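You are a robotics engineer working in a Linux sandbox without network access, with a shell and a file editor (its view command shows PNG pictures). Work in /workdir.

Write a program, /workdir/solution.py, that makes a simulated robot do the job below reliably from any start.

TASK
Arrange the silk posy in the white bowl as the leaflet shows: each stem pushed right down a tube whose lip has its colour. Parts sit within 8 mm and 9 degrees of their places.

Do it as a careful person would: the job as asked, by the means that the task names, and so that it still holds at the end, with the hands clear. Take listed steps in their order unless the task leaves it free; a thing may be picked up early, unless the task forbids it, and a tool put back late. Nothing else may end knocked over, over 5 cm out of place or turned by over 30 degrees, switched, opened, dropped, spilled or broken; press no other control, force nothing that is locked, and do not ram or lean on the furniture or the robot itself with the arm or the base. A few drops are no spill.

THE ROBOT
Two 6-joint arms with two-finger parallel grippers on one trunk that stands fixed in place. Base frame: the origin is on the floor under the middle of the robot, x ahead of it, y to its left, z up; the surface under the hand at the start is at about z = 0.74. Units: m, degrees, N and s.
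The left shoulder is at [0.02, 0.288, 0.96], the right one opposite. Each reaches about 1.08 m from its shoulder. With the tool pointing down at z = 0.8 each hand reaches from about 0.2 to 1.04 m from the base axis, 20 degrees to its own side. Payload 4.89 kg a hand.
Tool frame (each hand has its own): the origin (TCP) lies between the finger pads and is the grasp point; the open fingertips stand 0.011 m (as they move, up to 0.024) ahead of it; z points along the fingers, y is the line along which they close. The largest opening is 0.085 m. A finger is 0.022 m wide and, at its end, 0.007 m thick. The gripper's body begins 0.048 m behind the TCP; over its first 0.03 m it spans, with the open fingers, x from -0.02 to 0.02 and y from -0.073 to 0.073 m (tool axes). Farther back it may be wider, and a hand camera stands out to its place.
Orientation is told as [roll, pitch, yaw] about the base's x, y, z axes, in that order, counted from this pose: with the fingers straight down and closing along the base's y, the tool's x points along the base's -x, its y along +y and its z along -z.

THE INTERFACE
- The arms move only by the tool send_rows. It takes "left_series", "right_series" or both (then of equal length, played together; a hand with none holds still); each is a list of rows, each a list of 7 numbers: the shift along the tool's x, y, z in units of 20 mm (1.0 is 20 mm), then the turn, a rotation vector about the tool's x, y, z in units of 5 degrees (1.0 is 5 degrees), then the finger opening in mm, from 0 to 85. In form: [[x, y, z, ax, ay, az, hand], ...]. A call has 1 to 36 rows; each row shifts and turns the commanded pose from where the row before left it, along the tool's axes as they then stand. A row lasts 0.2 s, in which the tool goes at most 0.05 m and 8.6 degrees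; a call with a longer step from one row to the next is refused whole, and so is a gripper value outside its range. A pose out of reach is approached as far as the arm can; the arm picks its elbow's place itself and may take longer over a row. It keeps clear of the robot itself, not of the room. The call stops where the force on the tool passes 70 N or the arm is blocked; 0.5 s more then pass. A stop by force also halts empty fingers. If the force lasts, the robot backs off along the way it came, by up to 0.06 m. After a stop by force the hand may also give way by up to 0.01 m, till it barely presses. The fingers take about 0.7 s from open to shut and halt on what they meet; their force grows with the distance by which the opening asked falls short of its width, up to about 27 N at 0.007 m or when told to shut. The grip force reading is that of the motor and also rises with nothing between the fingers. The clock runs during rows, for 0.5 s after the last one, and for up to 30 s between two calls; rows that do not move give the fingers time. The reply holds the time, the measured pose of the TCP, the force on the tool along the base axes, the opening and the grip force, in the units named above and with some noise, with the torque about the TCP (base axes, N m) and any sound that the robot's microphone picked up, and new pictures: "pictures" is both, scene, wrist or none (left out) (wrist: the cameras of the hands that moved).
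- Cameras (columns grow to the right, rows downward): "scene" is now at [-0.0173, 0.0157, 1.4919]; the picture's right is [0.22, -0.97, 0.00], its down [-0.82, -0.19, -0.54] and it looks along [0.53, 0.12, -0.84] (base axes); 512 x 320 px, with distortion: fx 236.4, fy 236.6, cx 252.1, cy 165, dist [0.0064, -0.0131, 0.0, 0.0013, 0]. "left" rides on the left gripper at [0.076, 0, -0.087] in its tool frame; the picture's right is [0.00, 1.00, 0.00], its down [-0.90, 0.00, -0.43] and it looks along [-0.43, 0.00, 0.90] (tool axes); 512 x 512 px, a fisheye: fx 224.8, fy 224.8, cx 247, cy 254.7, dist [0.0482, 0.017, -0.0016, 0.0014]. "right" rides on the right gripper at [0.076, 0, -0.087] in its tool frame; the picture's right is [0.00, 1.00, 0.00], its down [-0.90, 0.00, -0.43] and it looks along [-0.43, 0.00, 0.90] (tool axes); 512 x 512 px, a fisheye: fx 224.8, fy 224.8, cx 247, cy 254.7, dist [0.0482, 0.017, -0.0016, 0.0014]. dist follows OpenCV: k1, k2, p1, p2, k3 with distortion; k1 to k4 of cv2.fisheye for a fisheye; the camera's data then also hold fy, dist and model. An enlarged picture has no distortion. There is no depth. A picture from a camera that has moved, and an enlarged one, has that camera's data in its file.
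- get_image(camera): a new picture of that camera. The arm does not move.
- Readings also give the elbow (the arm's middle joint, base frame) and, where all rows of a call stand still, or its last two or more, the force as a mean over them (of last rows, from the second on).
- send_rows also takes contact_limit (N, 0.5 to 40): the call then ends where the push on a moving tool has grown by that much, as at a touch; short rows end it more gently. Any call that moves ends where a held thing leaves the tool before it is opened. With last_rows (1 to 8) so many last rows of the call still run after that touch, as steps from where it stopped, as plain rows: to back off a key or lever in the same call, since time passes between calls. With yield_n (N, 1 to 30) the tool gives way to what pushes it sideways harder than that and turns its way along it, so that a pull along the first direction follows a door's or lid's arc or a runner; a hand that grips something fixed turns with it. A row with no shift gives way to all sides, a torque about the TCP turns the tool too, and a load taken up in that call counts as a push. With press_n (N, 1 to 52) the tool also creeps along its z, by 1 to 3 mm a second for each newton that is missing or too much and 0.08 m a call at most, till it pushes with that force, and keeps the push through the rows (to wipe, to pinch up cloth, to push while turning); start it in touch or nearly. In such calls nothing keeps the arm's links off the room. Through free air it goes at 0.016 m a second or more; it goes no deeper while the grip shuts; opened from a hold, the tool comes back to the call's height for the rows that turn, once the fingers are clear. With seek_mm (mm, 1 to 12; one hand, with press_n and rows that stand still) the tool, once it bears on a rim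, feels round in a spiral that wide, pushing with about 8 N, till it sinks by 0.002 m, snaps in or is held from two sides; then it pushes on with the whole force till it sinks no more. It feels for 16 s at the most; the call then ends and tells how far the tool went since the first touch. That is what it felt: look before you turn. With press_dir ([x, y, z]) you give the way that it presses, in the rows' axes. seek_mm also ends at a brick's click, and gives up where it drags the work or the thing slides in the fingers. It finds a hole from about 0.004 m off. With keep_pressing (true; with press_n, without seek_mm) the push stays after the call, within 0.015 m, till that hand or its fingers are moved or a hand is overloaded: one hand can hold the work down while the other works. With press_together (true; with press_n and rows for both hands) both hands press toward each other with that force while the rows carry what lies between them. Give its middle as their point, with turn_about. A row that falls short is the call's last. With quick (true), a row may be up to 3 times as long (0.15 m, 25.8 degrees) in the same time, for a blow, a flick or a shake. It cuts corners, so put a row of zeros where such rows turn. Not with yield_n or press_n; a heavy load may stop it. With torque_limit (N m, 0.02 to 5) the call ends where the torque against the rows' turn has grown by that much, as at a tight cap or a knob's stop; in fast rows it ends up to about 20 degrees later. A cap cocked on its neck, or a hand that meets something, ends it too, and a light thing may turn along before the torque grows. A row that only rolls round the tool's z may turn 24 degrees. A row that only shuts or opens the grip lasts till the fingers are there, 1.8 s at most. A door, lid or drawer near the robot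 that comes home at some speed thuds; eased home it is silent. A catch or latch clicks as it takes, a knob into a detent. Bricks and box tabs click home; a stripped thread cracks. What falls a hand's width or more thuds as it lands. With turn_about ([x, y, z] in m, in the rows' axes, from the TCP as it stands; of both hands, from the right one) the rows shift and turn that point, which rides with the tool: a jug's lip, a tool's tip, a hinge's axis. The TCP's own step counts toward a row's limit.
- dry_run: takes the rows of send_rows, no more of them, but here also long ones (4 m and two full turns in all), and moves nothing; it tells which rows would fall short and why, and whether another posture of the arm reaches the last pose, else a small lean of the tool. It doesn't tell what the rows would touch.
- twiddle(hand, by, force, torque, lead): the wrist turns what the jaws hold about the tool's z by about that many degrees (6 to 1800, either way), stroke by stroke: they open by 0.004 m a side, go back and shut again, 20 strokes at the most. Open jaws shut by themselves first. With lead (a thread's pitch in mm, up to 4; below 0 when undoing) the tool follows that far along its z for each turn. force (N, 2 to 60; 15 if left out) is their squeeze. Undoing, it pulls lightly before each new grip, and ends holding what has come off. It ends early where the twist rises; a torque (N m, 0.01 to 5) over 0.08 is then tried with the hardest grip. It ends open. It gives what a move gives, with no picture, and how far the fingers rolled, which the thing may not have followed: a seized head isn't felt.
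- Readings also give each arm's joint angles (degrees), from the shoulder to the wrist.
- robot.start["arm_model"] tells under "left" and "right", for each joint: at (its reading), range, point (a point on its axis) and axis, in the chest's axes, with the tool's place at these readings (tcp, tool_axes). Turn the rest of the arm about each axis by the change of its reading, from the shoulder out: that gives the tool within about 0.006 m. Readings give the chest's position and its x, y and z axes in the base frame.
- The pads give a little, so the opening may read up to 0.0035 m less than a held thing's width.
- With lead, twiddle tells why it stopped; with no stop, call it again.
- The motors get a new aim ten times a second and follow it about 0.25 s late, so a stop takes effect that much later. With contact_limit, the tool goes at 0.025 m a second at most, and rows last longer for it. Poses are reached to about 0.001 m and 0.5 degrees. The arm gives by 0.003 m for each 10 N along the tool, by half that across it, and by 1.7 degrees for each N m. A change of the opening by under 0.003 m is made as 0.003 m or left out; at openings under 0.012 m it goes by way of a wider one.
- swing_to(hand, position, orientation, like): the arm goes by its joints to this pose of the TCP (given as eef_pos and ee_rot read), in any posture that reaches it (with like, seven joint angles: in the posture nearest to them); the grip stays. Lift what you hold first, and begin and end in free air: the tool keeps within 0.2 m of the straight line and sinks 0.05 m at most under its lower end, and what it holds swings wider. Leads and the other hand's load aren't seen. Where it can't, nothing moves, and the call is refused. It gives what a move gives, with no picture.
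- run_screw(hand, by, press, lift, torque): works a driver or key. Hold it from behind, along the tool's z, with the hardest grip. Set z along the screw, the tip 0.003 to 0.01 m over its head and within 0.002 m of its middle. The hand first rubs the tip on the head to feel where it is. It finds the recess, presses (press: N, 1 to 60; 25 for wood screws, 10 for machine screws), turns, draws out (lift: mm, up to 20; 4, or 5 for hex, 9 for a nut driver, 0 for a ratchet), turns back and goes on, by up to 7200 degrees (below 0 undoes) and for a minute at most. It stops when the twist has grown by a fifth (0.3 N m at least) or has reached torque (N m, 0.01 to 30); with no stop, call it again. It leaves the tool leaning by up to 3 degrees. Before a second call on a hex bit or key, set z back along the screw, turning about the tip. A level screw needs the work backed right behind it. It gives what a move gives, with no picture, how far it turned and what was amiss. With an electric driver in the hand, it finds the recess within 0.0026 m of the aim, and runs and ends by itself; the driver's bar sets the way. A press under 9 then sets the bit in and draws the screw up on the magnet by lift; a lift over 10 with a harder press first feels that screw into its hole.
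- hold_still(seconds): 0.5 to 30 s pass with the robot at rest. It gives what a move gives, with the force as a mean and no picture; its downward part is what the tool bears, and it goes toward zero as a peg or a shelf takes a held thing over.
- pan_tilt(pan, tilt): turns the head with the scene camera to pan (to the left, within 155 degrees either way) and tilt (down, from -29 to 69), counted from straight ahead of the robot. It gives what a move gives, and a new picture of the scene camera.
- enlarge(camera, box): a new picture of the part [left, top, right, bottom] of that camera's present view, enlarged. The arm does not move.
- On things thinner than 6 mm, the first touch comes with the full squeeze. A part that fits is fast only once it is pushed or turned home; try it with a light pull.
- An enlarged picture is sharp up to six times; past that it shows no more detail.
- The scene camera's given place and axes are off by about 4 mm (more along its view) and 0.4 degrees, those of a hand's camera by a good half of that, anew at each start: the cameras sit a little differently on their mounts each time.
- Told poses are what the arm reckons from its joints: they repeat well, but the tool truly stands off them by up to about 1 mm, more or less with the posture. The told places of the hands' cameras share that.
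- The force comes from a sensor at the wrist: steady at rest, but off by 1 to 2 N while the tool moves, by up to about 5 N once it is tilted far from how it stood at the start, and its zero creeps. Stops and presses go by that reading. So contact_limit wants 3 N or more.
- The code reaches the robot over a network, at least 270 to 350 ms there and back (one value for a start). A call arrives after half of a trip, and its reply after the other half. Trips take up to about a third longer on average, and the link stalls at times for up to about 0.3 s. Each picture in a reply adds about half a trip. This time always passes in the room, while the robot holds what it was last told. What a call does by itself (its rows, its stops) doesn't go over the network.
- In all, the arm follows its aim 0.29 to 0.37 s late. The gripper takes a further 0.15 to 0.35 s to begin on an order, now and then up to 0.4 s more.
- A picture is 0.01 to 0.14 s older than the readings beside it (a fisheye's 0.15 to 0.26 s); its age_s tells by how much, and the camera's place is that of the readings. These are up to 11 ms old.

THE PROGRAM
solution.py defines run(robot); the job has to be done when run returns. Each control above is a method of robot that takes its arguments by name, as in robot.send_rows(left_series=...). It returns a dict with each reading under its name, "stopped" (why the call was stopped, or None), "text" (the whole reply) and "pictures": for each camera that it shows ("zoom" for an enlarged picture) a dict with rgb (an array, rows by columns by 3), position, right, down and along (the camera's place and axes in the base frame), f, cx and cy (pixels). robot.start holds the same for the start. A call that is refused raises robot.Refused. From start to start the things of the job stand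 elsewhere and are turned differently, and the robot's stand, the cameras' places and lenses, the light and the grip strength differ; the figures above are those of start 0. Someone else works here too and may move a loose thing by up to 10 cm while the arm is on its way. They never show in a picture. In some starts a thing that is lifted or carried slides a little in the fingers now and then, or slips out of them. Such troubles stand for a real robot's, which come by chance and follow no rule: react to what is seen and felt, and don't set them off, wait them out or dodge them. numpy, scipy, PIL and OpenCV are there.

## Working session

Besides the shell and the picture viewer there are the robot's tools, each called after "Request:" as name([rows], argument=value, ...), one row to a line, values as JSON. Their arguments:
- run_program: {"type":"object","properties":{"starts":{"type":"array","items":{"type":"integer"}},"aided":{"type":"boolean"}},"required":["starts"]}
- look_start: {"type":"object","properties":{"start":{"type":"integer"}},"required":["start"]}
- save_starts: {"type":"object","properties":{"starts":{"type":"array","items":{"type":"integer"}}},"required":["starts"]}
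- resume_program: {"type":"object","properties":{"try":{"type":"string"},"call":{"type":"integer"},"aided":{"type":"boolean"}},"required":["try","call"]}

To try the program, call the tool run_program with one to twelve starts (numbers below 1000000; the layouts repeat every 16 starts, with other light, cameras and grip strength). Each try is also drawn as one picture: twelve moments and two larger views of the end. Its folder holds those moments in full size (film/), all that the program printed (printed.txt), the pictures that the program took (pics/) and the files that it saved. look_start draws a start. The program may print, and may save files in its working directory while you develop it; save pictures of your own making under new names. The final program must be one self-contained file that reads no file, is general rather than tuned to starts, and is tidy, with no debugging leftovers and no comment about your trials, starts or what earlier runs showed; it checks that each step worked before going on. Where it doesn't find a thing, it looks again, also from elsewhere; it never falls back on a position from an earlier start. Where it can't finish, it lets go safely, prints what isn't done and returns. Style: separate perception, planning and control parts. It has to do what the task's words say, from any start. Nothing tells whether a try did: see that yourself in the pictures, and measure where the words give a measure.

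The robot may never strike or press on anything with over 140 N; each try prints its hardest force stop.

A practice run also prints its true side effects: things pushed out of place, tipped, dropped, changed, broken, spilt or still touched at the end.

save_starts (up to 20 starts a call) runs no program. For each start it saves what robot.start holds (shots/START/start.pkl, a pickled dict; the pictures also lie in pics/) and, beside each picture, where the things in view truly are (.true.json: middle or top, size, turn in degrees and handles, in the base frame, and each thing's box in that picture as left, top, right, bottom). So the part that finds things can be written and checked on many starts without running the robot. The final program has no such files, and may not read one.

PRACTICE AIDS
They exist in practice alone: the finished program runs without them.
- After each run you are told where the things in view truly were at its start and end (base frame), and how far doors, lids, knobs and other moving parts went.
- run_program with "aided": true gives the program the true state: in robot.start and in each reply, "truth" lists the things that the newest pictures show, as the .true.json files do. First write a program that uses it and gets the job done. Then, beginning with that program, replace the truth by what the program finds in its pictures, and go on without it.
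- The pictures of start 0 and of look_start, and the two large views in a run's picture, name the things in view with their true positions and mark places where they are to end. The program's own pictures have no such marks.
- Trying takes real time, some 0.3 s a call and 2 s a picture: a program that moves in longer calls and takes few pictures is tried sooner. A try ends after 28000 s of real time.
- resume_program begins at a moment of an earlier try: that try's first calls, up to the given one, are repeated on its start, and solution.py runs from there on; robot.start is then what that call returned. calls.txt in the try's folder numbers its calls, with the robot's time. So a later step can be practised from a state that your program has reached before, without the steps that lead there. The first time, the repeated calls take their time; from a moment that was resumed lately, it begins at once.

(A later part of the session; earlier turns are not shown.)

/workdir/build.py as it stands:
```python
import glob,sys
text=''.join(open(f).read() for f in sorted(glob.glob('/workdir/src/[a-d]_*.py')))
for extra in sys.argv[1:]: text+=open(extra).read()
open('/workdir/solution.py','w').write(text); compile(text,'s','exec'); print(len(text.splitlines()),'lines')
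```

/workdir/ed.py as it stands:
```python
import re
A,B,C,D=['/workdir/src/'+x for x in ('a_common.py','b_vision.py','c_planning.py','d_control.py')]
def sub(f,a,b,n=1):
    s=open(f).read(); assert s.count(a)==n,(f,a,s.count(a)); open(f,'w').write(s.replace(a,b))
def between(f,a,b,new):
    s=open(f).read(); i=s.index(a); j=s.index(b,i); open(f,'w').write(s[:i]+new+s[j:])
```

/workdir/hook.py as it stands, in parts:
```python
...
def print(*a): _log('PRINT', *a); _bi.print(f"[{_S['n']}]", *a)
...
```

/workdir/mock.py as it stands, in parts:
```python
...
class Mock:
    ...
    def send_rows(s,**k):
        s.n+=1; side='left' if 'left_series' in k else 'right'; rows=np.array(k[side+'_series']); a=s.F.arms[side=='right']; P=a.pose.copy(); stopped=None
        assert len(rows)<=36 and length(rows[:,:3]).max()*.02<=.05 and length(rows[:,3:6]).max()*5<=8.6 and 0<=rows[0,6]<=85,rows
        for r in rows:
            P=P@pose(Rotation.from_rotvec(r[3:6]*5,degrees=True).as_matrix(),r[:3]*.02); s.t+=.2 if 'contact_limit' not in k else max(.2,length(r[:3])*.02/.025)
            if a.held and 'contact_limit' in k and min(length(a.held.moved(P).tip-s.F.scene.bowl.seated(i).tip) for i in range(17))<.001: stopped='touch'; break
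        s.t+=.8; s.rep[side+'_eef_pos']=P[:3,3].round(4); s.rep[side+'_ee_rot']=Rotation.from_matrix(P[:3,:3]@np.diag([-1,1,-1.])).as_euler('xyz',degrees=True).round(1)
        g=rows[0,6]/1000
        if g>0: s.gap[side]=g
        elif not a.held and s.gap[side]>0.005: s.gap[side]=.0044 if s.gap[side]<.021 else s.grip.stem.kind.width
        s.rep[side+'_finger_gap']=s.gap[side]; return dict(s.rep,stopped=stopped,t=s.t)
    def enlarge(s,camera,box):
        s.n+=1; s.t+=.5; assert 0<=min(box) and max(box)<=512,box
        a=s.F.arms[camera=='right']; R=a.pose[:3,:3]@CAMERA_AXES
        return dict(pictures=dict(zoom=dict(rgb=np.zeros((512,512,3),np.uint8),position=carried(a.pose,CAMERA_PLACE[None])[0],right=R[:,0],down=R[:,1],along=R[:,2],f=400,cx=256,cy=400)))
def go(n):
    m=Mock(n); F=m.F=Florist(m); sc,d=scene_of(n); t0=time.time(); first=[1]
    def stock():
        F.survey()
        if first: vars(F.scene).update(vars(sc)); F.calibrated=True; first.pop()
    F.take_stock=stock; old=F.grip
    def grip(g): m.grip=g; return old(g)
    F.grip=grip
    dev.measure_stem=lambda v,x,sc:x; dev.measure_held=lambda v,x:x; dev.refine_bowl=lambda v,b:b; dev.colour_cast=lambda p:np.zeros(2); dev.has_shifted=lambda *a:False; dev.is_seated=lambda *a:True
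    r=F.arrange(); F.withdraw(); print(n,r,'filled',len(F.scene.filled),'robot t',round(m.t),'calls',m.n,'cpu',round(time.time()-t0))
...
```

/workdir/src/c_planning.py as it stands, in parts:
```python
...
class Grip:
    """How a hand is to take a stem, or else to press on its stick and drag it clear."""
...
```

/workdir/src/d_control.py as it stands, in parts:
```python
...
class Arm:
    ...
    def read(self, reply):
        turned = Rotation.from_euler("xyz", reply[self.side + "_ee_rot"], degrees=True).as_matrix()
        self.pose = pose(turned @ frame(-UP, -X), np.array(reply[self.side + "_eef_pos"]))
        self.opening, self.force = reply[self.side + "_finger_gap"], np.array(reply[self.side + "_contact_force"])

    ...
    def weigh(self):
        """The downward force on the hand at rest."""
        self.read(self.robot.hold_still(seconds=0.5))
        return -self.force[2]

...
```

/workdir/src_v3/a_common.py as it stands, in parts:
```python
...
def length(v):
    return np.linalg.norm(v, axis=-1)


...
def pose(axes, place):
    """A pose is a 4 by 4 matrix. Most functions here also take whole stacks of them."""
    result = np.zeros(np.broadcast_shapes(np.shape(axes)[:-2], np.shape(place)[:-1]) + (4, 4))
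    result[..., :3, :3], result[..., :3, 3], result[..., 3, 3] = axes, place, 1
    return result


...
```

```bash
cd /workdir && export OMP_NUM_THREADS=1 && python3 - <<'E'
from ed import *
sub('mock.py',"    def enlarge(s,camera,box):","    def hold_still(s,seconds): s.n+=1; s.t+=1; return dict(s.rep,stopped=None,t=s.t)\n    def enlarge(s,camera,box):")
sub('mock.py',"        s.t+=.8;","            if 'contact_limit' in k and k['contact_limit']==3 and length(P[:3,3]-s.grip.pose[:3,3])<.0015: stopped='touch'; break\n        s.t+=.8;")
sub('mock.py',"old=F.grip","old=F.reach"); sub('mock.py',"F.grip=grip","F.reach=grip")
E
python3 mock.py 12 && python3 build.py hook.py
```

```text
12 True filled 17 robot t 1434 calls 719 cpu 30
1847 lines
```

Request:
run_program(starts=[28,16,19,20,21,22,30,31], aided=true)

```text
start 28: the program ran to its end; ended at 2170 s after 911 calls; force stops 0; side effects: none; picture: runs/018_start28/film.png
truly, at the start (base frame, m): posy bowl middle [0.551, 0.076, 0.779], turned -90.0 degrees; leaf sprig middle [0.414, 0.365, 0.754], turned 9.0 degrees; leaf sprig middle [0.38, 0.076, 0.75], turned -135.0 degrees; leaf sprig middle [0.64, 0.384, 0.75], turned -92.0 degrees; leaf sprig middle [0.349, -0.127, 0.75], turned 162.0 degrees; lavender stem middle [0.391, 0.394, 0.808], turned -90.0 degrees; lavender stem middle [0.392, -0.195, 0.808], turned 0.0 degrees; lavender stem middle [0.463, 0.544, 0.808], turned 90.0 degrees; lavender stem middle [0.462, -0.047, 0.808], turned 180.0 degrees; cream rose middle [0.572, 0.597, 0.752], turned -180.0 degrees; cream rose middle [0.584, -0.308, 0.752], turned -116.0 degrees; cream rose middle [0.449, 0.26, 0.751], turned -23.0 degrees; cream rose middle [0.595, -0.172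, 0.751], turned -169.0 degrees; pink rose middle [0.397, 0.646, 0.752], turned -142.0 degrees; pink rose middle [0.324, -0.28, 0.752], turned -164.0 degrees; pink rose middle [0.377, 0.31, 0.751], turned 40.0 degrees
truly, at the end (base frame, m): posy bowl middle [0.552, 0.075, 0.779], turned -91.0 degrees; leaf sprig middle [0.414, 0.365, 0.754], turned 9.0 degrees; leaf sprig middle [0.633, 0.076, 0.836], turned 73.0 degrees; leaf sprig middle [0.55, 0.157, 0.836], turned 158.0 degrees; leaf sprig middle [0.551, -0.008, 0.835], turned -54.0 degrees; lavender stem middle [0.487, 0.012, 0.834], turned 0.0 degrees; lavender stem middle [0.615, 0.01, 0.834], turned 14.0 degrees; lavender stem middle [0.488, 0.14, 0.834], turned -90.0 degrees; lavender stem middle [0.617, 0.138, 0.834], turned -68.0 degrees; cream rose middle [0.593, 0.032, 0.844], turned -17.0 degrees; cream rose middle [0.51, 0.119, 0.844], turned -54.0 degrees; cream rose middle [0.509, 0.033, 0.844], turned -85.0 degrees; cream rose middle [0.594, 0.116, 0.844], turned 75.0 degrees; pink rose middle [0.591, 0.074, 0.856], turned 43.0 degrees; pink rose middle [0.512, 0.075, 0.856], turned 7.0 degrees; pink rose middle [0.55, 0.036, 0.856], turned -13.0 degrees
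[141] Looking again: the leaf sprig does not come free.
done True
filled 16 t 2169.6 real 1720 cpu 83 MB 392

start 16: the program ran to its end; ended at 2047 s after 903 calls; force stops 1, the hardest at 70 N; side effects: none; picture: runs/018_start16/film.png
truly, at the start (base frame, m): posy bowl middle [0.503, 0.174, 0.779], turned -90.0 degrees; leaf sprig middle [0.344, 0.222, 0.75], turned 133.0 degrees; leaf sprig middle [0.577, -0.219, 0.775], turned -174.0 degrees; leaf sprig middle [0.35, 0.568, 0.75], turned 140.0 degrees; leaf sprig middle [0.557, -0.27, 0.75], turned 66.0 degrees; lavender stem middle [0.391, 0.394, 0.808], turned -90.0 degrees; lavender stem middle [0.419, -0.201, 0.808], turned -12.0 degrees; lavender stem middle [0.463, 0.544, 0.808], turned 90.0 degrees; lavender stem middle [0.519, -0.071, 0.808], turned 168.0 degrees; cream rose middle [0.592, 0.315, 0.752], turned 35.0 degrees; cream rose middle [0.553, 0.035, 0.752], turned 71.0 degrees; cream rose middle [0.317, 0.518, 0.748], turned 43.0 degrees; cream rose middle [0.6, -0.154, 0.769], turned 144.0 degrees; pink rose middle [0.53, 0.662, 0.751], turned -92.0 degrees; pink rose middle [0.373, 0.067, 0.752], turned -159.0 degrees; pink rose middle [0.615, 0.42, 0.751], turned 55.0 degrees
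truly, at the end (base frame, m): posy bowl middle [0.502, 0.174, 0.779], turned -90.0 degrees; leaf sprig middle [0.581, 0.174, 0.838], turned 170.0 degrees; leaf sprig middle [0.505, 0.256, 0.836], turned 6.0 degrees; leaf sprig middle [0.421, 0.173, 0.836], turned -97.0 degrees; leaf sprig middle [0.504, 0.092, 0.836], turned -22.0 degrees; lavender stem middle [0.438, 0.11, 0.834], turned -113.0 degrees; lavender stem middle [0.567, 0.11, 0.834], turned 51.0 degrees; lavender stem middle [0.438, 0.238, 0.834], turned -90.0 degrees; lavender stem middle [0.566, 0.239, 0.834], turned -39.0 degrees; cream rose middle [0.544, 0.132, 0.844], turned -27.0 degrees; cream rose middle [0.46, 0.132, 0.844], turned -80.0 degrees; cream rose middle [0.46, 0.216, 0.844], turned -81.0 degrees; cream rose middle [0.545, 0.216, 0.844], turned -49.0 degrees; pink rose middle [0.502, 0.135, 0.856], turned -62.0 degrees; pink rose middle [0.463, 0.175, 0.856], turned 170.0 degrees; pink rose middle [0.542, 0.174, 0.856], turned -42.0 degrees
[58] Looking again: the leaf sprig has slipped out of the left hand.
[582] Looking again: the left hand has not got the cream rose.
[739] Looking again: the pink rose has slipped out of the left hand.
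done True
filled 17 t 2046.7 real 1702 cpu 84 MB 392

start 19: the program ran to its end; ended at 1645 s after 701 calls; force stops 0; side effects: none; picture: runs/018_start19/film.png
truly, at the start (base frame, m): posy bowl middle [0.579, 0.108, 0.779], turned 114.0 degrees; leaf sprig middle [0.651, 0.299, 0.75], turned -89.0 degrees; leaf sprig middle [0.409, 0.248, 0.75], turned -151.0 degrees; leaf sprig middle [0.612, 0.397, 0.75], turned -173.0 degrees; leaf sprig middle [0.317, -0.2, 0.747], turned 49.0 degrees; lavender stem middle [0.391, 0.344, 0.808], turned -90.0 degrees; lavender stem middle [0.392, -0.245, 0.808], turned 0.0 degrees; lavender stem middle [0.463, 0.494, 0.808], turned 90.0 degrees; lavender stem middle [0.462, -0.097, 0.808], turned 180.0 degrees; cream rose middle [0.469, 0.264, 0.752], turned -7.0 degrees; cream rose middle [0.656, -0.124, 0.752], turned -137.0 degrees; cream rose middle [0.396, 0.602, 0.751], turned 144.0 degrees; cream rose middle [0.43, -0.342, 0.752], turned 75.0 degrees; pink rose middle [0.439, 0.237, 0.759], turned 112.0 degrees; pink rose middle [0.397, 0.098, 0.752], turned -28.0 degrees; pink rose middle [0.632, 0.554, 0.751], turned -139.0 degrees
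truly, at the end (base frame, m): posy bowl middle [0.579, 0.108, 0.779], turned 114.0 degrees; leaf sprig middle [0.614, 0.034, 0.836], turned 5.0 degrees; leaf sprig middle [0.504, 0.073, 0.836], turned -89.0 degrees; leaf sprig middle [0.653, 0.143, 0.836], turned 89.0 degrees; leaf sprig middle [0.544, 0.184, 0.835], turned 123.0 degrees; lavender stem middle [0.494, 0.142, 0.834], turned -31.0 degrees; lavender stem middle [0.546, 0.023, 0.834], turned -10.0 degrees; lavender stem middle [0.611, 0.193, 0.834], turned 21.0 degrees; lavender stem middle [0.663, 0.075, 0.834], turned 114.0 degrees; cream rose middle [0.557, 0.052, 0.844], turned -44.0 degrees; cream rose middle [0.601, 0.163, 0.844], turned -117.0 degrees; cream rose middle [0.634, 0.085, 0.844], turned -30.0 degrees; cream rose middle [0.523, 0.13, 0.844], turned -43.0 degrees; pink rose middle [0.594, 0.072, 0.856], turned -36.0 degrees; pink rose middle [0.542, 0.091, 0.856], turned 32.0 degrees; pink rose middle [0.615, 0.123, 0.856], turned 59.0 degrees
done True
filled 17 t 1644.7 real 1383 cpu 42 MB 392

start 20: the program ran to its end; ended at 1636 s after 730 calls; force stops 0; side effects: none; picture: runs/018_start20/film.png
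truly, at the start (base frame, m): posy bowl middle [0.596, 0.117, 0.779], turned -132.0 degrees; leaf sprig middle [0.376, 0.441, 0.75], turned -11.0 degrees; leaf sprig middle [0.517, -0.327, 0.75], turned 73.0 degrees; leaf sprig middle [0.382, 0.332, 0.75], turned -13.0 degrees; leaf sprig middle [0.381, 0.071, 0.75], turned 77.0 degrees; lavender stem middle [0.441, 0.344, 0.808], turned -90.0 degrees; lavender stem middle [0.442, -0.245, 0.808], turned 0.0 degrees; lavender stem middle [0.513, 0.494, 0.808], turned 90.0 degrees; lavender stem middle [0.512, -0.097, 0.808], turned 180.0 degrees; cream rose middle [0.398, 0.173, 0.751], turned 82.0 degrees; cream rose middle [0.423, -0.012, 0.751], turned 2.0 degrees; cream rose middle [0.629, 0.301, 0.752], turned 88.0 degrees; cream rose middle [0.392, -0.285, 0.752], turned -178.0 degrees; pink rose middle [0.624, 0.542, 0.751], turned 33.0 degrees; pink rose middle [0.372, -0.103, 0.752], turned 1.0 degrees; pink rose middle [0.532, 0.592, 0.752], turned -128.0 degrees
truly, at the end (base frame, m): posy bowl middle [0.595, 0.117, 0.779], turned -132.0 degrees; leaf sprig middle [0.532, 0.171, 0.835], turned -164.0 degrees; leaf sprig middle [0.649, 0.179, 0.836], turned 116.0 degrees; leaf sprig middle [0.542, 0.055, 0.836], turned -66.0 degrees; leaf sprig middle [0.654, 0.06, 0.836], turned -111.0 degrees; lavender stem middle [0.686, 0.121, 0.834], turned -142.0 degrees; lavender stem middle [0.504, 0.112, 0.834], turned -81.0 degrees; lavender stem middle [0.591, 0.208, 0.834], turned 48.0 degrees; lavender stem middle [0.6, 0.026, 0.834], turned 152.0 degrees; cream rose middle [0.598, 0.057, 0.844], turned -90.0 degrees; cream rose middle [0.655, 0.12, 0.844], turned -155.0 degrees; cream rose middle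 [0.536, 0.114, 0.844], turned -175.0 degrees; cream rose middle [0.593, 0.177, 0.844], turned -91.0 degrees; pink rose middle [0.624, 0.09, 0.856], turned 3.0 degrees; pink rose middle [0.622, 0.146, 0.856], turned -179.0 degrees; pink rose middle [0.568, 0.088, 0.856], turned -62.0 degrees
done True
filled 17 t 1636.0 real 1357 cpu 46 MB 392

start 21: the program ran to its end; ended at 1651 s after 746 calls; force stops 0; side effects: none; picture: runs/018_start21/film.png
truly, at the start (base frame, m): posy bowl middle [0.553, 0.174, 0.779], turned -90.0 degrees; leaf sprig middle [0.417, 0.241, 0.75], turned -21.0 degrees; leaf sprig middle [0.387, -0.023, 0.748], turned 81.0 degrees; leaf sprig middle [0.509, 0.323, 0.75], turned 71.0 degrees; leaf sprig middle [0.65, 0.028, 0.75], turned -9.0 degrees; lavender stem middle [0.441, 0.394, 0.808], turned -90.0 degrees; lavender stem middle [0.442, -0.195, 0.808], turned 0.0 degrees; lavender stem middle [0.513, 0.544, 0.808], turned 90.0 degrees; lavender stem middle [0.512, -0.047, 0.808], turned 180.0 degrees; cream rose middle [0.627, 0.337, 0.751], turned 9.0 degrees; cream rose middle [0.703, 0.009, 0.751], turned 2.0 degrees; cream rose middle [0.665, 0.458, 0.751], turned -35.0 degrees; cream rose middle [0.384, -0.182, 0.752], turned -16.0 degrees; pink rose middle [0.42, 0.339, 0.752], turned -144.0 degrees; pink rose middle [0.454, 0.042, 0.751], turned -92.0 degrees; pink rose middle [0.53, 0.667, 0.751], turned 141.0 degrees
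truly, at the end (base frame, m): posy bowl middle [0.553, 0.174, 0.779], turned -90.0 degrees; leaf sprig middle [0.55, 0.256, 0.836], turned 159.0 degrees; leaf sprig middle [0.637, 0.176, 0.835], turned 26.0 degrees; leaf sprig middle [0.471, 0.171, 0.835], turned -121.0 degrees; leaf sprig middle [0.557, 0.092, 0.836], turned -25.0 degrees; lavender stem middle [0.617, 0.239, 0.834], turned 69.0 degrees; lavender stem middle [0.619, 0.111, 0.834], turned 52.0 degrees; lavender stem middle [0.488, 0.237, 0.834], turned -89.0 degrees; lavender stem middle [0.49, 0.109, 0.834], turned 50.0 degrees; cream rose middle [0.511, 0.132, 0.844], turned 86.0 degrees; cream rose middle [0.511, 0.216, 0.844], turned -85.0 degrees; cream rose middle [0.596, 0.132, 0.844], turned -16.0 degrees; cream rose middle [0.595, 0.216, 0.844], turned -137.0 degrees; pink rose middle [0.555, 0.134, 0.856], turned 144.0 degrees; pink rose middle [0.514, 0.173, 0.856], turned -31.0 degrees; pink rose middle [0.593, 0.174, 0.856], turned 47.0 degrees
done True
filled 17 t 1650.8 real 1385 cpu 51 MB 392

start 22: the program ran to its end; ended at 1958 s after 889 calls; force stops 0; side effects: none; picture: runs/018_start22/film.png
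truly, at the start (base frame, m): posy bowl middle [0.536, 0.135, 0.779], turned 12.0 degrees; leaf sprig middle [0.326, 0.593, 0.748], turned -77.0 degrees; leaf sprig middle [0.392, -0.027, 0.801], turned 57.0 degrees; leaf sprig middle [0.636, 0.503, 0.75], turned -152.0 degrees; leaf sprig middle [0.479, -0.316, 0.75], turned -13.0 degrees; lavender stem middle [0.391, 0.394, 0.808], turned -90.0 degrees; lavender stem middle [0.392, -0.195, 0.808], turned 0.0 degrees; lavender stem middle [0.463, 0.544, 0.808], turned 90.0 degrees; lavender stem middle [0.462, -0.047, 0.808], turned 180.0 degrees; cream rose middle [0.441, 0.623, 0.752], turned -40.0 degrees; cream rose middle [0.569, -0.193, 0.752], turned 2.0 degrees; cream rose middle [0.557, 0.456, 0.774], turned -42.0 degrees; cream rose middle [0.317, 0.067, 0.747], turned 88.0 degrees; pink rose middle [0.542, 0.303, 0.751], turned -6.0 degrees; pink rose middle [0.374, -0.256, 0.752], turned 69.0 degrees; pink rose middle [0.713, 0.409, 0.751], turned 52.0 degrees
truly, at the end (base frame, m): posy bowl middle [0.537, 0.135, 0.779], turned 13.0 degrees; leaf sprig middle [0.516, 0.215, 0.835], turned 162.0 degrees; leaf sprig middle [0.46, 0.118, 0.838], turned 4.0 degrees; leaf sprig middle [0.616, 0.156, 0.836], turned 82.0 degrees; leaf sprig middle [0.558, 0.056, 0.836], turned -10.0 degrees; lavender stem middle [0.46, 0.184, 0.834], turned -89.0 degrees; lavender stem middle [0.489, 0.058, 0.834], turned -53.0 degrees; lavender stem middle [0.585, 0.212, 0.834], turned -167.0 degrees; lavender stem middle [0.614, 0.087, 0.834], turned -116.0 degrees; cream rose middle [0.568, 0.186, 0.844], turned 66.0 degrees; cream rose middle [0.487, 0.167, 0.844], turned -56.0 degrees; cream rose middle [0.505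, 0.085, 0.844], turned -92.0 degrees; cream rose middle [0.588, 0.104, 0.844], turned 156.0 degrees; pink rose middle [0.498, 0.126, 0.856], turned 112.0 degrees; pink rose middle [0.527, 0.174, 0.856], turned -69.0 degrees; pink rose middle [0.545, 0.096, 0.856], turned -33.0 degrees
[379] Looking again: the cream rose has slipped out of the left hand.
[601] Looking again: the pink rose has slipped out of the right hand.
[768] Looking again: the pink rose has slipped out of the left hand.
done True
filled 17 t 1958.0 real 1659 cpu 70 MB 392

start 30: the program ran to its end; ended at 3388 s after 1492 calls; force stops 0; side effects: none; picture: runs/018_start30/film.png
truly, at the start (base frame, m): posy bowl middle [0.56, 0.099, 0.779], turned 90.0 degrees; leaf sprig middle [0.333, 0.522, 0.75], turned -165.0 degrees; leaf sprig middle [0.619, -0.171, 0.75], turned 131.0 degrees; leaf sprig middle [0.606, 0.29, 0.75], turned -122.0 degrees; leaf sprig middle [0.509, -0.033, 0.75], turned 120.0 degrees; lavender stem middle [0.391, 0.344, 0.808], turned -90.0 degrees; lavender stem middle [0.413, -0.239, 0.808], turned 0.0 degrees; lavender stem middle [0.463, 0.494, 0.808], turned 90.0 degrees; lavender stem middle [0.484, -0.091, 0.808], turned 180.0 degrees; cream rose middle [0.531, 0.256, 0.752], turned 68.0 degrees; cream rose middle [0.583, -0.065, 0.751], turned -114.0 degrees; cream rose middle [0.398, 0.238, 0.752], turned 35.0 degrees; cream rose middle [0.393, 0.06, 0.751], turned 90.0 degrees; pink rose middle [0.408, 0.56, 0.751], turned -73.0 degrees; pink rose middle [0.44, -0.341, 0.752], turned 67.0 degrees; pink rose middle [0.329, 0.227, 0.752], turned -9.0 degrees
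truly, at the end (base frame, m): posy bowl middle [0.559, 0.099, 0.779], turned 91.0 degrees; leaf sprig middle [0.476, 0.1, 0.835], turned 122.0 degrees; leaf sprig middle [0.642, 0.102, 0.835], turned 59.0 degrees; leaf sprig middle [0.562, 0.017, 0.836], turned -17.0 degrees; leaf sprig middle [0.561, 0.181, 0.835], turned 32.0 degrees; lavender stem middle [0.494, 0.162, 0.834], turned 162.0 degrees; lavender stem middle [0.496, 0.033, 0.834], turned 105.0 degrees; lavender stem middle [0.624, 0.035, 0.834], turned -89.0 degrees; lavender stem middle [0.622, 0.164, 0.834], turned 102.0 degrees; cream rose middle [0.517, 0.141, 0.844], turned 127.0 degrees; cream rose middle [0.601, 0.141, 0.844], turned -133.0 degrees; cream rose middle [0.517, 0.056, 0.844], turned -94.0 degrees; cream rose middle [0.602, 0.057, 0.844], turned 144.0 degrees; pink rose middle [0.599, 0.098, 0.856], turned -53.0 degrees; pink rose middle [0.559, 0.059, 0.856], turned 37.0 degrees; pink rose middle [0.519, 0.099, 0.856], turned 44.0 degrees
[147] Looking again: the leaf sprig does not go into its tube.
[273] Looking again: the leaf sprig does not go into its tube.
[316] Looking again: the leaf sprig has slipped out of the left hand.
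[408] Looking again: the leaf sprig does not go into its tube.
[537] Looking again: the leaf sprig does not go into its tube.
[638] Looking again: the leaf sprig does not go into its tube.
[738] Looking again: the leaf sprig does not go into its tube.
done True
filled 17 t 3387.3 real 2937 cpu 115 MB 392

start 31: the program ran to its end; ended at 1944 s after 912 calls; force stops 0; side effects: none; picture: runs/018_start31/film.png
truly, at the start (base frame, m): posy bowl middle [0.584, 0.216, 0.779], turned 3.0 degrees; leaf sprig middle [0.667, 0.356, 0.75], turned 80.0 degrees; leaf sprig middle [0.325, 0.135, 0.751], turned 73.0 degrees; leaf sprig middle [0.565, 0.676, 0.75], turned -167.0 degrees; leaf sprig middle [0.531, 0.012, 0.75], turned 122.0 degrees; lavender stem middle [0.391, 0.394, 0.808], turned -90.0 degrees; lavender stem middle [0.392, -0.195, 0.808], turned 0.0 degrees; lavender stem middle [0.463, 0.544, 0.808], turned 90.0 degrees; lavender stem middle [0.462, -0.047, 0.808], turned 180.0 degrees; cream rose middle [0.326, 0.481, 0.752], turned -8.0 degrees; cream rose middle [0.626, 0.022, 0.751], turned -165.0 degrees; cream rose middle [0.421, 0.315, 0.752], turned -139.0 degrees; cream rose middle [0.335, -0.079, 0.752], turned -156.0 degrees; pink rose middle [0.664, 0.468, 0.752], turned 127.0 degrees; pink rose middle [0.41, 0.098, 0.752], turned 148.0 degrees; pink rose middle [0.634, 0.605, 0.752], turned -167.0 degrees
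truly, at the end (base frame, m): posy bowl middle [0.584, 0.216, 0.779], turned 4.0 degrees; leaf sprig middle [0.576, 0.298, 0.836], turned 165.0 degrees; leaf sprig middle [0.666, 0.219, 0.836], turned -70.0 degrees; leaf sprig middle [0.503, 0.209, 0.836], turned -93.0 degrees; leaf sprig middle [0.592, 0.134, 0.836], turned -18.0 degrees; lavender stem middle [0.515, 0.276, 0.834], turned -86.0 degrees; lavender stem middle [0.524, 0.148, 0.834], turned -42.0 degrees; lavender stem middle [0.644, 0.285, 0.834], turned -176.0 degrees; lavender stem middle [0.653, 0.156, 0.834], turned -125.0 degrees; cream rose middle [0.351, 0.495, 0.802], turned -94.0 degrees; cream rose middle [0.629, 0.177, 0.844], turned 106.0 degrees; cream rose middle [0.545, 0.171, 0.844], turned 57.0 degrees; cream rose middle [0.623, 0.261, 0.844], turned -134.0 degrees; pink rose middle [0.624, 0.219, 0.856], turned -168.0 degrees; pink rose middle [0.586, 0.176, 0.856], turned 137.0 degrees; pink rose middle [0.544, 0.213, 0.856], turned 12.0 degrees
[440] Looking again: the left hand has not got the cream rose.
[465] Looking again: no cream rose is to be had.
[491] Looking again: no cream rose is to be had.
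[517] Looking again: no cream rose is to be had.
[543] Looking again: no cream rose is to be had.
[569] Looking again: no cream rose is to be had.
[595] Looking again: no cream rose is to be had.
[621] Looking again: no cream rose is to be had.
[785] Looking again: the pink rose has slipped out of the left hand.
done True
filled 16 t 1943.6 real 1660 cpu 91 MB 392
```

```bash
cd /workdir && grep -v "  stem \|  held \|  bowl" runs/018_start28/dev.txt | cut -c1-210 | sed -n 1,140p
```

```text
[  43   82.7] STOCK [ 0.5516  0.0749 -0.0011] blocks 2 leaf 0.70 leaf 0.68 leaf 0.65 leaf 0.64 lave 0.54 lave 0.52 lave 0.48 lave 0.48 crea 0.72 crea 0.69 crea 0.69 crea 0.65 pink 0.79 pink 0.73 pink 0.71 pink 
[  53  110.9]   weigh 0.3
[  53  110.9] GRIP right leaf sprig [0.354 0.099 0.758] pl 51.7 sl 64.0 side 0.0 at [-3.3, 0.0, 18.9] score 0.70 gap 0.02 cost 0.8 tilt 17
[  54  114.6]   feel right False left 0.3  [0.3, 1.3, -0.5] 0.0199
[  55  116.6]   got True 0.0046
[  56  119.3]   feel right False left 1.1 tip off 0.8 [0.2, 0.7, -0.9] 0.0046
[  57  120.7]   weigh 1.0
[  64  134.4]   hold right pl 53.5 sl 64.4 side -0.1 at [-3.2, 1.1, 18.7] score 0.80 gap 0.0046
[  65  141.0] INSERT right (0, 180)
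[  68  149.6]   feel right False left 0.7 tip off 0.6 [0.8, 1.3, -0.5] 0.0046
[  69  151.6]   pre tip off 0.6
[  70  155.8]   feel right False left 0.7 tip off 1.1 [1.3, 4.0, 1.5] 0.0046
[  72  159.5]   feel right True left 8.9 tip off 0.6 [0.0, 4.3, -0.9] 0.0046
[  75  163.9]   inserted True 1
[  85  188.5]   weigh -0.3
[  85  188.5] GRIP left leaf sprig [0.607 0.384 0.756] pl 50.9 sl -82.0 side 0.0 at [0.9, -0.0, 18.4] score 0.65 gap 0.02 cost 3.7 tilt 0
[  86  192.0]   feel left False left 1.2  [-0.3, 0.7, 0.3] 0.0199
[  87  194.3]   got True 0.0046
[  88  197.1]   feel left False left 1.1 tip off 0.6 [-0.6, 0.2, -0.6] 0.0046
[  89  198.4]   weigh 0.6
[  90  200.8] PUT DOWN left
[  92  209.0]   feel left False left 1.1 tip off 0.4 [-0.6, -0.1, 0.3] 0.0046
[ 103  232.6]   weigh -0.1
[ 103  232.6] GRIP left leaf sprig [0.642 0.304 0.756] pl 51.7 sl 64.0 side -0.0 at [-3.3, 0.0, 18.9] score 0.65 gap 0.02 cost 1.8 tilt 18
[ 104  236.2]   feel left False left 0.7  [-0.1, 0.8, 0.7] 0.0199
[ 105  238.4]   got True 0.0046
[ 106  241.1]   feel left False left 0.4 tip off 0.1 [0.3, 0.8, -1.0] 0.0046
[ 107  242.6]   weigh 0.8
[ 112  253.1]   hold left pl 53.1 sl 62.8 side 0.3 at [-3.2, -0.1, 18.2] score 0.74 gap 0.0046
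[ 113  259.4] INSERT left (1, 180)
[ 116  269.9]   feel left False left 0.5 tip off 0.5 [0.2, 0.5, 0.4] 0.0046
[ 117  271.8]   pre tip off 0.4
[ 118  276.0]   feel left False left 0.8 tip off 1.0 [1.6, 3.4, -0.4] 0.0046
[ 120  280.1]   feel left True left 7.4 tip off 1.4 [0.6, 2.4, -0.3] 0.0046
[ 123  284.9]   inserted True 2
[ 134  309.8]   weigh -2.1
[ 134  309.8] GRIP right leaf sprig [ 0.35  -0.096  0.759] pl 51.7 sl 64.0 side -0.0 at [-3.3, -0.0, 18.9] score 0.68 gap 0.014 cost 1.5 tilt 17
[ 135  313.4]   feel right False left 1.1  [0.6, 1.1, 0.5] 0.0136
[ 136  315.5]   got True 0.0046
[ 137  318.3]   feel right False left 0.8 tip off 0.3 [-0.7, 0.5, 0.3] 0.0046
[ 138  319.6]   weigh -0.6
[ 139  322.5]   feel right False left 0.7 tip off 0.6 [0.4, 0.8, 0.8] 0.0046
[ 141  326.7] PRINT Looking again: the leaf sprig does not come free.
[ 168  368.6] STOCK [ 0.5514  0.0747 -0.9507] blocks 2 leaf 0.70 leaf 0.58 lave 0.54 lave 0.53 lave 0.52 lave 0.46 crea 0.72 crea 0.70 crea 0.70 crea 0.64 pink 0.79 pink 0.72 pink 0.71 pink 0.64 red  0.68
[ 182  402.8]   weigh -0.0
[ 182  402.8] GRIP left leaf sprig [ 0.351 -0.095  0.756] pl 52.4 sl 64.0 side -0.0 at [-3.9, 0.0, 20.1] score 0.70 gap 0.014 cost 4.1 tilt 18
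[ 183  406.4]   feel left False left 1.3  [0.0, -1.2, 0.3] 0.0136
[ 184  408.4]   got True 0.0046
[ 185  411.2]   feel left False left 0.5 tip off 0.6 [-0.5, -1.3, -0.6] 0.0046
[ 186  412.6]   weigh 0.9
[ 191  424.3]   hold left pl 51.9 sl 62.8 side 1.2 at [-3.8, 0.6, 19.4] score 0.78 gap 0.0046
[ 192  428.3] INSERT left (3, 180)
[ 195  434.1]   feel left False left 0.4 tip off 0.2 [-0.8, -1.5, 0.3] 0.0046
[ 196  436.0]   pre tip off 0.3
[ 197  440.4]   feel left False left 0.7 tip off 0.4 [-0.1, -3.3, -0.5] 0.0046
[ 199  444.6]   feel left True left 7.1 tip off 0.4 [-0.4, -2.2, -0.4] 0.0046
[ 202  449.2]   inserted True 3
[ 210  464.5] DRAG left leaf sprig [0.381 0.359 0.755] [ 0.77 -0.64  0.  ] cost 9.7 tilt 21
[ 213  478.2]   feel left True left 6.5  [-0.6, 1.0, 0.4] 0.0032
[ 223  499.8] DRAG left leaf sprig [0.38  0.359 0.755] [ 0.77 -0.64  0.  ] cost 9.4 tilt 13
[ 226  511.4]   feel left True left 6.6  [-0.7, 0.7, 0.5] 0.0046
[ 236  533.1] DRAG left leaf sprig [0.381 0.359 0.756] [ 0.77 -0.64  0.  ] cost 9.5 tilt 13
[ 239  545.3]   feel left True left 6.0  [-0.3, 0.6, 0.1] 0.0038
[ 249  567.1] DRAG left leaf sprig [0.38  0.36  0.754] [ 0.77 -0.64  0.  ] cost 9.7 tilt 21
[ 252  580.8]   feel left True left 7.0  [-0.3, 0.3, 0.4] 0.0028
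[ 260  599.4] DRAG left leaf sprig [0.381 0.36  0.755] [ 0.77 -0.64  0.  ] cost 9.8 tilt 21
[ 263  615.2]   feel left True left 6.1  [-0.6, 0.8, 0.2] 0.0038
[ 273  637.3] DRAG left leaf sprig [0.38  0.359 0.755] [ 0.77 -0.64  0.  ] cost 9.6 tilt 13
[ 276  649.3]   feel left True left 6.4  [-0.7, 0.9, 0.2] 0.0046
[ 286  670.4] DRAG left leaf sprig [0.381 0.359 0.755] [ 0.77 -0.64  0.  ] cost 9.6 tilt 21
[ 289  682.9]   feel left True left 6.5  [-0.3, 0.5, -0.1] 0.0046
[ 299  705.2] DRAG left leaf sprig [0.38  0.359 0.755] [ 0.77 -0.64  0.  ] cost 9.6 tilt 21
[ 302  717.6]   feel left True left 6.3  [-1.0, -1.4, 6.0] 0.0038
[ 312  740.0] DRAG left leaf sprig [0.38  0.359 0.755] [ 0.77 -0.64  0.  ] cost 9.5 tilt 13
[ 315  752.6]   feel left True left 6.4  [-0.7, 0.6, -0.2] 0.0035
[ 325  774.9] DRAG left leaf sprig [0.38  0.359 0.755] [ 0.77 -0.64  0.  ] cost 9.6 tilt 21
[ 328  788.8]   feel left True left 5.9  [-0.3, 1.0, -0.2] 0.0035
[ 336  808.2] DRAG left leaf sprig [0.381 0.36  0.755] [ 0.77 -0.64  0.  ] cost 9.8 tilt 21
[ 339  823.6]   feel left True left 6.3  [-0.4, 1.4, 0.1] 0.0032
[ 349  844.8] DRAG left leaf sprig [0.38  0.359 0.755] [ 0.77 -0.64  0.  ] cost 9.5 tilt 13
[ 352  858.5]   feel left True left 6.6  [-0.4, 1.0, 0.1] 0.0046
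[ 360  876.9] DRAG left leaf sprig [0.381 0.36  0.756] [ 0.77 -0.64  0.  ] cost 9.9 tilt 21
[ 363  888.4]   feel left True left 6.1  [-0.3, 0.9, 0.1] 0.0046
[ 371  907.8] DRAG left leaf sprig [0.381 0.359 0.756] [ 0.77 -0.64  0.  ] cost 9.8 tilt 22
[ 374  919.7]   feel left True left 5.9  [-0.6, 1.0, 0.4] 0.0035
[ 382  939.0] DRAG left leaf sprig [0.381 0.36  0.755] [ 0.77 -0.64  0.  ] cost 10.0 tilt 21
[ 385  954.6]   feel left True left 6.3  [-0.8, 1.0, 0.1] 0.0046
[ 395  976.8] DRAG left leaf sprig [0.38  0.359 0.755] [ 0.77 -0.64  0.  ] cost 9.6 tilt 21
[ 398  991.0]   feel left True left 6.2  [-0.2, 0.6, 0.6] 0.0028
[ 412 1023.5]   weigh -2.5
[ 412 1023.5] GRIP right lavender stem [ 0.391 -0.196  0.843] pl 93.4 sl 38.0 side 0.0 at [1.0, 0.0, 11.2] score 0.54 gap 0.035 cost 1.4 tilt 38
[ 413 1027.1]   feel right False left 0.2  [-0.3, 3.5, 1.9] 0.0357
[ 414 1029.1]   got True 0.0161
[ 415 1031.9]   feel right False left 0.5 tip off 0.2 [0.1, 2.8, 1.3] 0.0161
[ 416 1033.4]   weigh -1.4
[ 421 1044.8]   hold right pl 91.9 sl 38.6 side -0.2 at [0.7, -0.4, 11.4] score 0.85 gap 0.0161
[ 422 1050.8] INSERT right (7, 180)
[ 427 1060.9]   feel right False left 0.4 tip off 0.6 [1.4, 2.1, 1.6] 0.0161
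[ 428 1062.9]   pre tip off 0.6
[ 429 1067.1]   feel right False left 1.0 tip off 1.1 [2.2, 3.1, 2.0] 0.0161
[ 431 1071.3]   feel right True left 7.9 tip off 0.7 [2.1, 2.2, 1.7] 0.0161
[ 434 1076.2]   inserted True 4
[ 445 1096.8]   weigh -2.6
[ 445 1096.8] GRIP right lavender stem [ 0.461 -0.048  0.843] pl 93.4 sl 38.0 side 0.0 at [1.0, -0.0, 11.2] score 0.53 gap 0.035 cost 1.4 tilt 38
[ 446 1100.3]   feel right False left 0.4  [0.3, 2.7, 2.5] 0.0347
[ 447 1102.5]   got True 0.0157
[ 448 1105.3]   feel right False left 0.5 tip off 1.3 [0.4, 2.9, 1.7] 0.0157
[ 449 1106.7]   weigh -1.6
[ 454 1118.2]   hold right pl 91.8 sl 37.4 side -1.0 at [2.5, -0.7, 10.1] score 0.84 gap 0.0157
[ 455 1124.2] INSERT right (4, 180)
[ 460 1136.6]   feel right False left 0.7 tip off 0.9 [1.2, 1.6, 1.4] 0.0157
[ 461 1138.6]   pre tip off 0.5
[ 462 1142.8]   feel right False left 0.8 tip off 0.2 [1.2, 3.1, 0.7] 0.0157
[ 464 1146.6]   feel right True left 9.2 tip off 0.2 [0.9, 2.2, 1.6] 0.0157
[ 467 1151.6]   inserted True 5
[ 479 1176.9]   weigh -0.1
[ 479 1176.9] GRIP left lavender stem [0.463 0.544 0.843] pl 93.4 sl 38.0 side 0.0 at [1.0, 0.0, 11.2] score 0.52 gap 0.035 cost 1.4 tilt 38
[ 480 1180.5]   feel left False left 0.5  [-0.6, -2.4, 0.4] 0.0353
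[ 481 1182.5]   got True 0.0157
[ 482 1185.3]   feel left False left 0.6 tip off 0.8 [-0.1, -2.1, -0.7] 0.0157
[ 483 1186.7]   weigh 0.6
[ 488 1201.3]   hold left pl 93.8 sl 37.0 side 0.0 at [0.8, 0.3, 11.4] score 0.79 gap 0.0157
[ 489 1207.6] INSERT left (5, 180)
[ 492 1213.8]   feel left False left 1.1 tip off 1.5 [-1.0, -0.4, 0.5] 0.0157
[ 493 1215.9]   pre tip off 0.9
[ 494 1220.1]   feel left False left 1.0 tip off 0.6 [-1.5, 1.3, 0.2] 0.015
[ 496 1223.6]   feel left True left 10.4 tip off 0.4 [-0.7, 0.6, 0.4] 0.015
[ 499 1228.2]   inserted True 6
[ 508 1248.5]   weigh 0.1
[ 508 1248.5] GRIP left lavender stem [0.391 0.393 0.843] pl 93.4 sl 38.0 side 0.0 at [1.0, -0.0, 11.2] score 0.46 gap 0.035 cost 1.4 tilt 38
[ 509 1252.2]   feel left False left 1.7  [-1.3, 1.0, 0.0] 0.0347
[ 510 1254.4]   got True 0.015
[ 511 1257.3]   feel left False left 0.6 tip off 0.4 [-0.8, 0.7, -1.2] 0.015
[ 512 1258.7]   weigh 0.9
[ 517 1269.4]   hold left pl 93.5 sl 37.4 side 0.1 at [0.0, 0.5, 12.0] score 0.79 gap 0.015
[ 518 1275.9] INSERT left (6, 180)
[ 523 1290.1]   feel left False left 0.8 tip off 0.8 [-0.9, 0.0, 0.7] 0.015
[ 524 1292.0]   pre tip off 0.5
[ 525 1296.3]   feel left False left 1.2 tip off 0.8 [-1.9, -0.2, 0.2] 0.015
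[ 527 1300.5]   feel left True left 6.2 tip off 0.5 [-1.1, -0.2, 0.2] 0.015
```

```bash
cd /workdir && sed -n '211,218p' runs/018_start28/calls.txt | cut -c1-400; for s in 16 19 20 21 22 28 30 31; do python3 - <<E
import re
L=open('runs/018_start$s/dev.txt').read().split('\n'); w=[(i,float(l.split()[-1])) for i,l in enumerate(L) if 'weigh' in l]
o=[]
for (i,a),(j,b) in zip(w,w[1:]):
    if 'GRIP' in L[i+1] and 'GRIP' not in L[j+1]: o.append(round(b-a,1))
print($s,sorted(o))
E
done
```

```text
211 470.9 s send_rows
212 472.2 s send_rows
213 478.2 s send_rows
214 483.0 s send_rows
215 485.8 s send_rows
216 488.1 s send_rows
217 488.5 s enlarge
218 492.1 s send_rows
16 [0.1, 0.1, 0.2, 0.2, 0.3, 0.3, 0.3, 0.3, 0.4, 0.5, 0.5, 0.6, 0.6, 0.7, 0.7, 0.7, 0.8, 0.8, 0.8, 0.9, 1.0, 1.1]
19 [-0.7, 0.3, 0.5, 0.5, 0.6, 0.7, 0.7, 0.7, 0.7, 0.7, 0.8, 0.8, 0.8, 0.9, 0.9, 1.0, 1.1, 1.2]
20 [-0.5, 0.0, 0.1, 0.2, 0.2, 0.2, 0.3, 0.4, 0.4, 0.5, 0.5, 0.6, 0.6, 0.6, 0.7, 0.7, 0.8, 0.8, 0.8]
21 [-0.3, 0.0, 0.3, 0.3, 0.5, 0.5, 0.6, 0.6, 0.6, 0.6, 0.7, 0.7, 0.7, 0.7, 0.8, 0.8, 0.9, 1.1, 1.4]
22 [0.1, 0.1, 0.2, 0.5, 0.5, 0.5, 0.6, 0.6, 0.6, 0.6, 0.6, 0.6, 0.7, 0.7, 0.7, 0.7, 0.8, 0.9, 0.9, 1.1, 1.1]
28 [0.1, 0.4, 0.4, 0.5, 0.6, 0.6, 0.7, 0.7, 0.7, 0.7, 0.8, 0.8, 0.9, 0.9, 0.9, 1.0, 1.1, 1.5]
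30 [-0.4, -0.2, -0.2, 0.1, 0.2, 0.2, 0.3, 0.3, 0.5, 0.6, 0.6, 0.6, 0.7, 0.7, 0.7, 0.7, 0.8, 0.8, 0.8, 0.8, 0.9, 0.9, 0.9, 1.1, 1.2, 1.4]
31 [0.0, 0.0, 0.3, 0.3, 0.4, 0.6, 0.6, 0.7, 0.7, 0.8, 0.9, 0.9, 0.9, 1.0, 1.1, 1.2]
```

```bash
cd /workdir && grep -n -B14 -A8 "70 N\|stop:" runs/018_start16/dev.txt | cut -c1-230 | head -120
```

```text
1-[  43   81.8]   bowl ([-0.7, -0.1], 0.1) [0, 2, 17, 15, 0, 0, 0, 2, 17, 16, 0, 0]
2-[  43   81.8] STOCK [ 0.5017  0.174  -0.0875] blocks 2 leaf 0.73 leaf 0.69 leaf 0.61 leaf 0.56 lave 0.51 lave 0.51 lave 0.47 lave 0.45 crea 0.77 crea 0.68 crea 0.65 crea 0.65 pink 0.79 pink 0.71 pink 0.65 pink 0.63 red  0.63
3-[  49  100.7]   stem leaf sprig [0.367 0.247 0.754] score 0.84 dtip [0.1, -1.1, 0.0] dhead [1.0, -2.2, 2.0] z [2.3, 16.1] truth-me [-1.3, 1.6, -1.2] along 0.1
4-[  52  107.7]   weigh 0.2
5-[  52  107.7] GRIP left leaf sprig [0.368 0.245 0.756] pl 51.7 sl 64.0 side -0.0 at [-3.3, -0.0, 18.9] score 0.73 gap 0.02 cost 1.7 tilt 18
6-[  53  111.3]   feel left False left 0.7  [0.0, -0.9, -0.1] 0.0199
7-[  54  113.3]   got True 0.0044
8-[  55  116.2]   feel left False left 0.1 tip off 0.0 [-0.2, -0.9, -0.3] 0.0044
9-[  56  117.5]   weigh 0.4
10:[  57  120.0]    stop: stopped in row 7 (left hand): the held thing left the tool; the commanded pose is now the measured one
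11-[  57  120.0]    TEXT  0.0], [0.0, 0.0, 1.0]] head pan, tilt: [19.7, 56.6] heard: thud stopped in row 7 (left hand): the held thing left the tool; the commanded pose is now the measured one
12-[  58  121.4] PRINT Looking again: the leaf sprig has slipped out of the left hand.
13-[  83  159.3]   bowl ([0.0, -0.1], -0.1) [0, 0, 14, 12, 0, 0, 0, 9, 17, 16, 4, 0]
14-[  83  159.3] STOCK [ 0.5019  0.1739 -0.0994] blocks 2 leaf 0.67 leaf 0.64 leaf 0.60 leaf 0.45 lave 0.53 lave 0.52 lave 0.52 lave 0.46 crea 0.76 crea 0.66 crea 0.65 crea 0.64 pink 0.76 pink 0.73 pink 0.64 pink 0.64 red  0.65
15-[  90  183.8]   stem leaf sprig [0.368 0.216 0.757] score 0.84 dtip [0.3, -1.3, 0.0] dhead [0.6, -1.4, -0.5] z [2.3, 16.2] truth-me [-0.5, 0.0, 2.7] along 0.1
16-[  93  191.3]   weigh 0.4
17-[  93  191.3] GRIP left leaf sprig [0.368 0.214 0.756] pl 50.9 sl 82.0 side 0.0 at [-0.9, 0.0, 18.4] score 0.67 gap 0.02 cost 3.7 tilt 0
18-[  94  194.9]   feel left False left 0.7  [0.0, 0.4, 0.1] 0.0199
--
242-[ 550 1270.2]   got True 0.0397
243-[ 555 1277.1]   held score 0.79 dtip [-0.5, -0.6, -0.7] dhead [-1.8, -1.6, -1.9] truth-me [1.1, 0.7, 1.3] along 0.3
244-[ 555 1277.1]   hold right pl 109.3 sl 28.9 side -0.5 at [-1.5, -1.7, 12.9] score 0.79 gap 0.0397
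245-[ 556 1283.2] INSERT right (10, 210)
246-[ 560 1289.0]   bowl ([-0.5, -0.6], 0.1) [17]
247-[ 561 1292.5]   feel right False left 0.4 tip off 1.1 [0.0, 1.1, 0.3] 0.0397
248-[ 562 1294.5]   pre tip off 0.5
249-[ 563 1298.8]   feel right False left 0.8 tip off 0.7 [0.7, 0.1, 0.8] 0.0397
250-[ 565 1303.4]   feel right True left 5.5 tip off 0.6 [-0.1, 0.9, -0.2] 0.0397
251-[ 568 1308.2]   inserted True 11
252-[ 575 1322.9]   stem cream rose [0.35  0.484 0.755] score 0.92 dtip [-7.4, -3.2, -2.6] dhead [-2.8, 3.6, 3.2] z [-7.7, 18.2] truth-me [1.7, -0.6, 0.1] along 1.7
253-[ 578 1329.3]   weigh 0.4
254-[ 578 1329.3] GRIP left cream rose [0.347 0.487 0.758] pl 71.4 sl 82.0 side -0.0 at [-1.4, -0.0, 21.8] score 0.76 gap 0.02 cost 4.8 tilt 11
255-[ 579 1332.9]   feel left False left 0.8  [-0.5, -0.5, -0.4] 0.0204
256:[ 580 1334.9]    stop: stopped in row 2 (left hand): the force on the tool passed its limit at 70 N (the readings are from after the stop); the commanded pose is now the measured one
257-[ 582 1339.2]   got False 0.0199
258-[ 582 1339.2] PRINT Looking again: the left hand has not got the cream rose.
259-[ 607 1375.3]   bowl ([-0.1, -0.0], 0.1) [0, 13, 15, 15, 1, 0, 0, 0, 12, 4, 0, 0]
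260-[ 607 1375.3] STOCK [ 0.5009  0.1746 -0.3912] blocks 2 crea 0.80 pink 0.79 pink 0.69 pink 0.66 pink 0.63 red  0.66
261-[ 614 1392.8]   stem cream rose [0.324 0.47  0.764] score 0.91 dtip [1.4, 0.3, -1.7] dhead [0.7, -1.6, -5.6] z [-12.9, 17.9] truth-me [1.2, -1.0, -0.5] along 1.3
262-[ 617 1398.9]   weigh -0.1
263-[ 617 1398.9] GRIP left cream rose [0.325 0.469 0.758] pl 110.0 sl 60.0 side -0.0 at [0.9, -0.0, 10.5] score 0.80 gap 0.06 cost 7.3 tilt 14
264-[ 618 1402.5]   feel left False left 0.4  [-0.5, 0.9, 0.3] 0.0605
--
310-[ 713 1611.3]   held score 0.79 dtip [-0.3, -0.3, -0.5] dhead [0.9, 0.3, -1.2] 
311-[ 713 1611.3]   hold left pl 130.1 sl 20.8 side 0.1 at [-1.0, 0.2, 12.4] score 0.79 gap 0.0393
312-[ 714 1617.1] INSERT left (13, 135)
313-[ 718 1623.8]   bowl ([-0.2, -0.7], -0.0) [16]
314-[ 719 1627.3]   feel left False left 1.2 tip off 0.7 [0.1, 1.1, -0.9] 0.0393
315-[ 720 1629.4]   pre tip off 1.6
316-[ 721 1633.6]   feel left False left 0.3 tip off 0.7 [-0.5, 1.4, -1.2] 0.0393
317-[ 723 1637.9]   feel left True left 6.9 tip off 0.7 [-0.3, 1.4, -0.7] 0.0393
318-[ 726 1642.7]   inserted True 14
319-[ 732 1655.0]   stem pink rose [0.47  0.666 0.764] score 0.83 dtip [3.7, -1.7, 0.0] dhead [3.1, -0.5, -5.1] z [2.3, 18.4] truth-me [-0.9, 0.4, -0.2] along 0.8
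320-[ 735 1660.3]   weigh 0.2
321-[ 735 1660.3] GRIP left pink rose [0.473 0.666 0.758] pl 80.6 sl 82.0 side -0.0 at [-0.6, -0.0, 15.9] score 0.66 gap 0.02 cost 0.3 tilt 1
322-[ 736 1663.9]   feel left False left 0.5  [0.0, 1.1, -0.6] 0.0199
323-[ 737 1665.9]   got True 0.0044
324:[ 738 1668.0]    stop: stopped in row 7 (left hand): the held thing left the tool; the commanded pose is now the measured one
325-[ 739 1669.4] PRINT Looking again: the pink rose has slipped out of the left hand.
326-[ 740 1673.6]   feel left False left 0.3  [-0.5, 1.0, -0.6] 0.0
327-[ 765 1713.2]   bowl ([0.5, -0.1], -0.0) [0, 1, 13, 9, 0, 0, 0, 1, 15, 12, 0, 0]
328-[ 765 1713.2] STOCK [ 0.5011  0.1744 -0.6403] blocks 2 pink 0.70 pink 0.65 red  0.63
329-[ 772 1731.6]   stem pink rose [0.471 0.664 0.761] score 0.84 dtip [2.8, -0.2, 0.5] dhead [2.5, 0.5, -1.8] z [2.8, 19.6] truth-me [0.3, -0.4, -1.1] along -0.4
330-[ 775 1736.8]   weigh 0.2
331-[ 775 1736.8] GRIP left pink rose [0.474 0.664 0.76 ] pl 70.6 sl -82.0 side -0.0 at [0.6, -0.0, 15.9] score 0.65 gap 0.02 cost 0.6 tilt 1
332-[ 776 1740.4]   feel left False left 0.9  [-0.4, 0.8, 0.0] 0.0195
```

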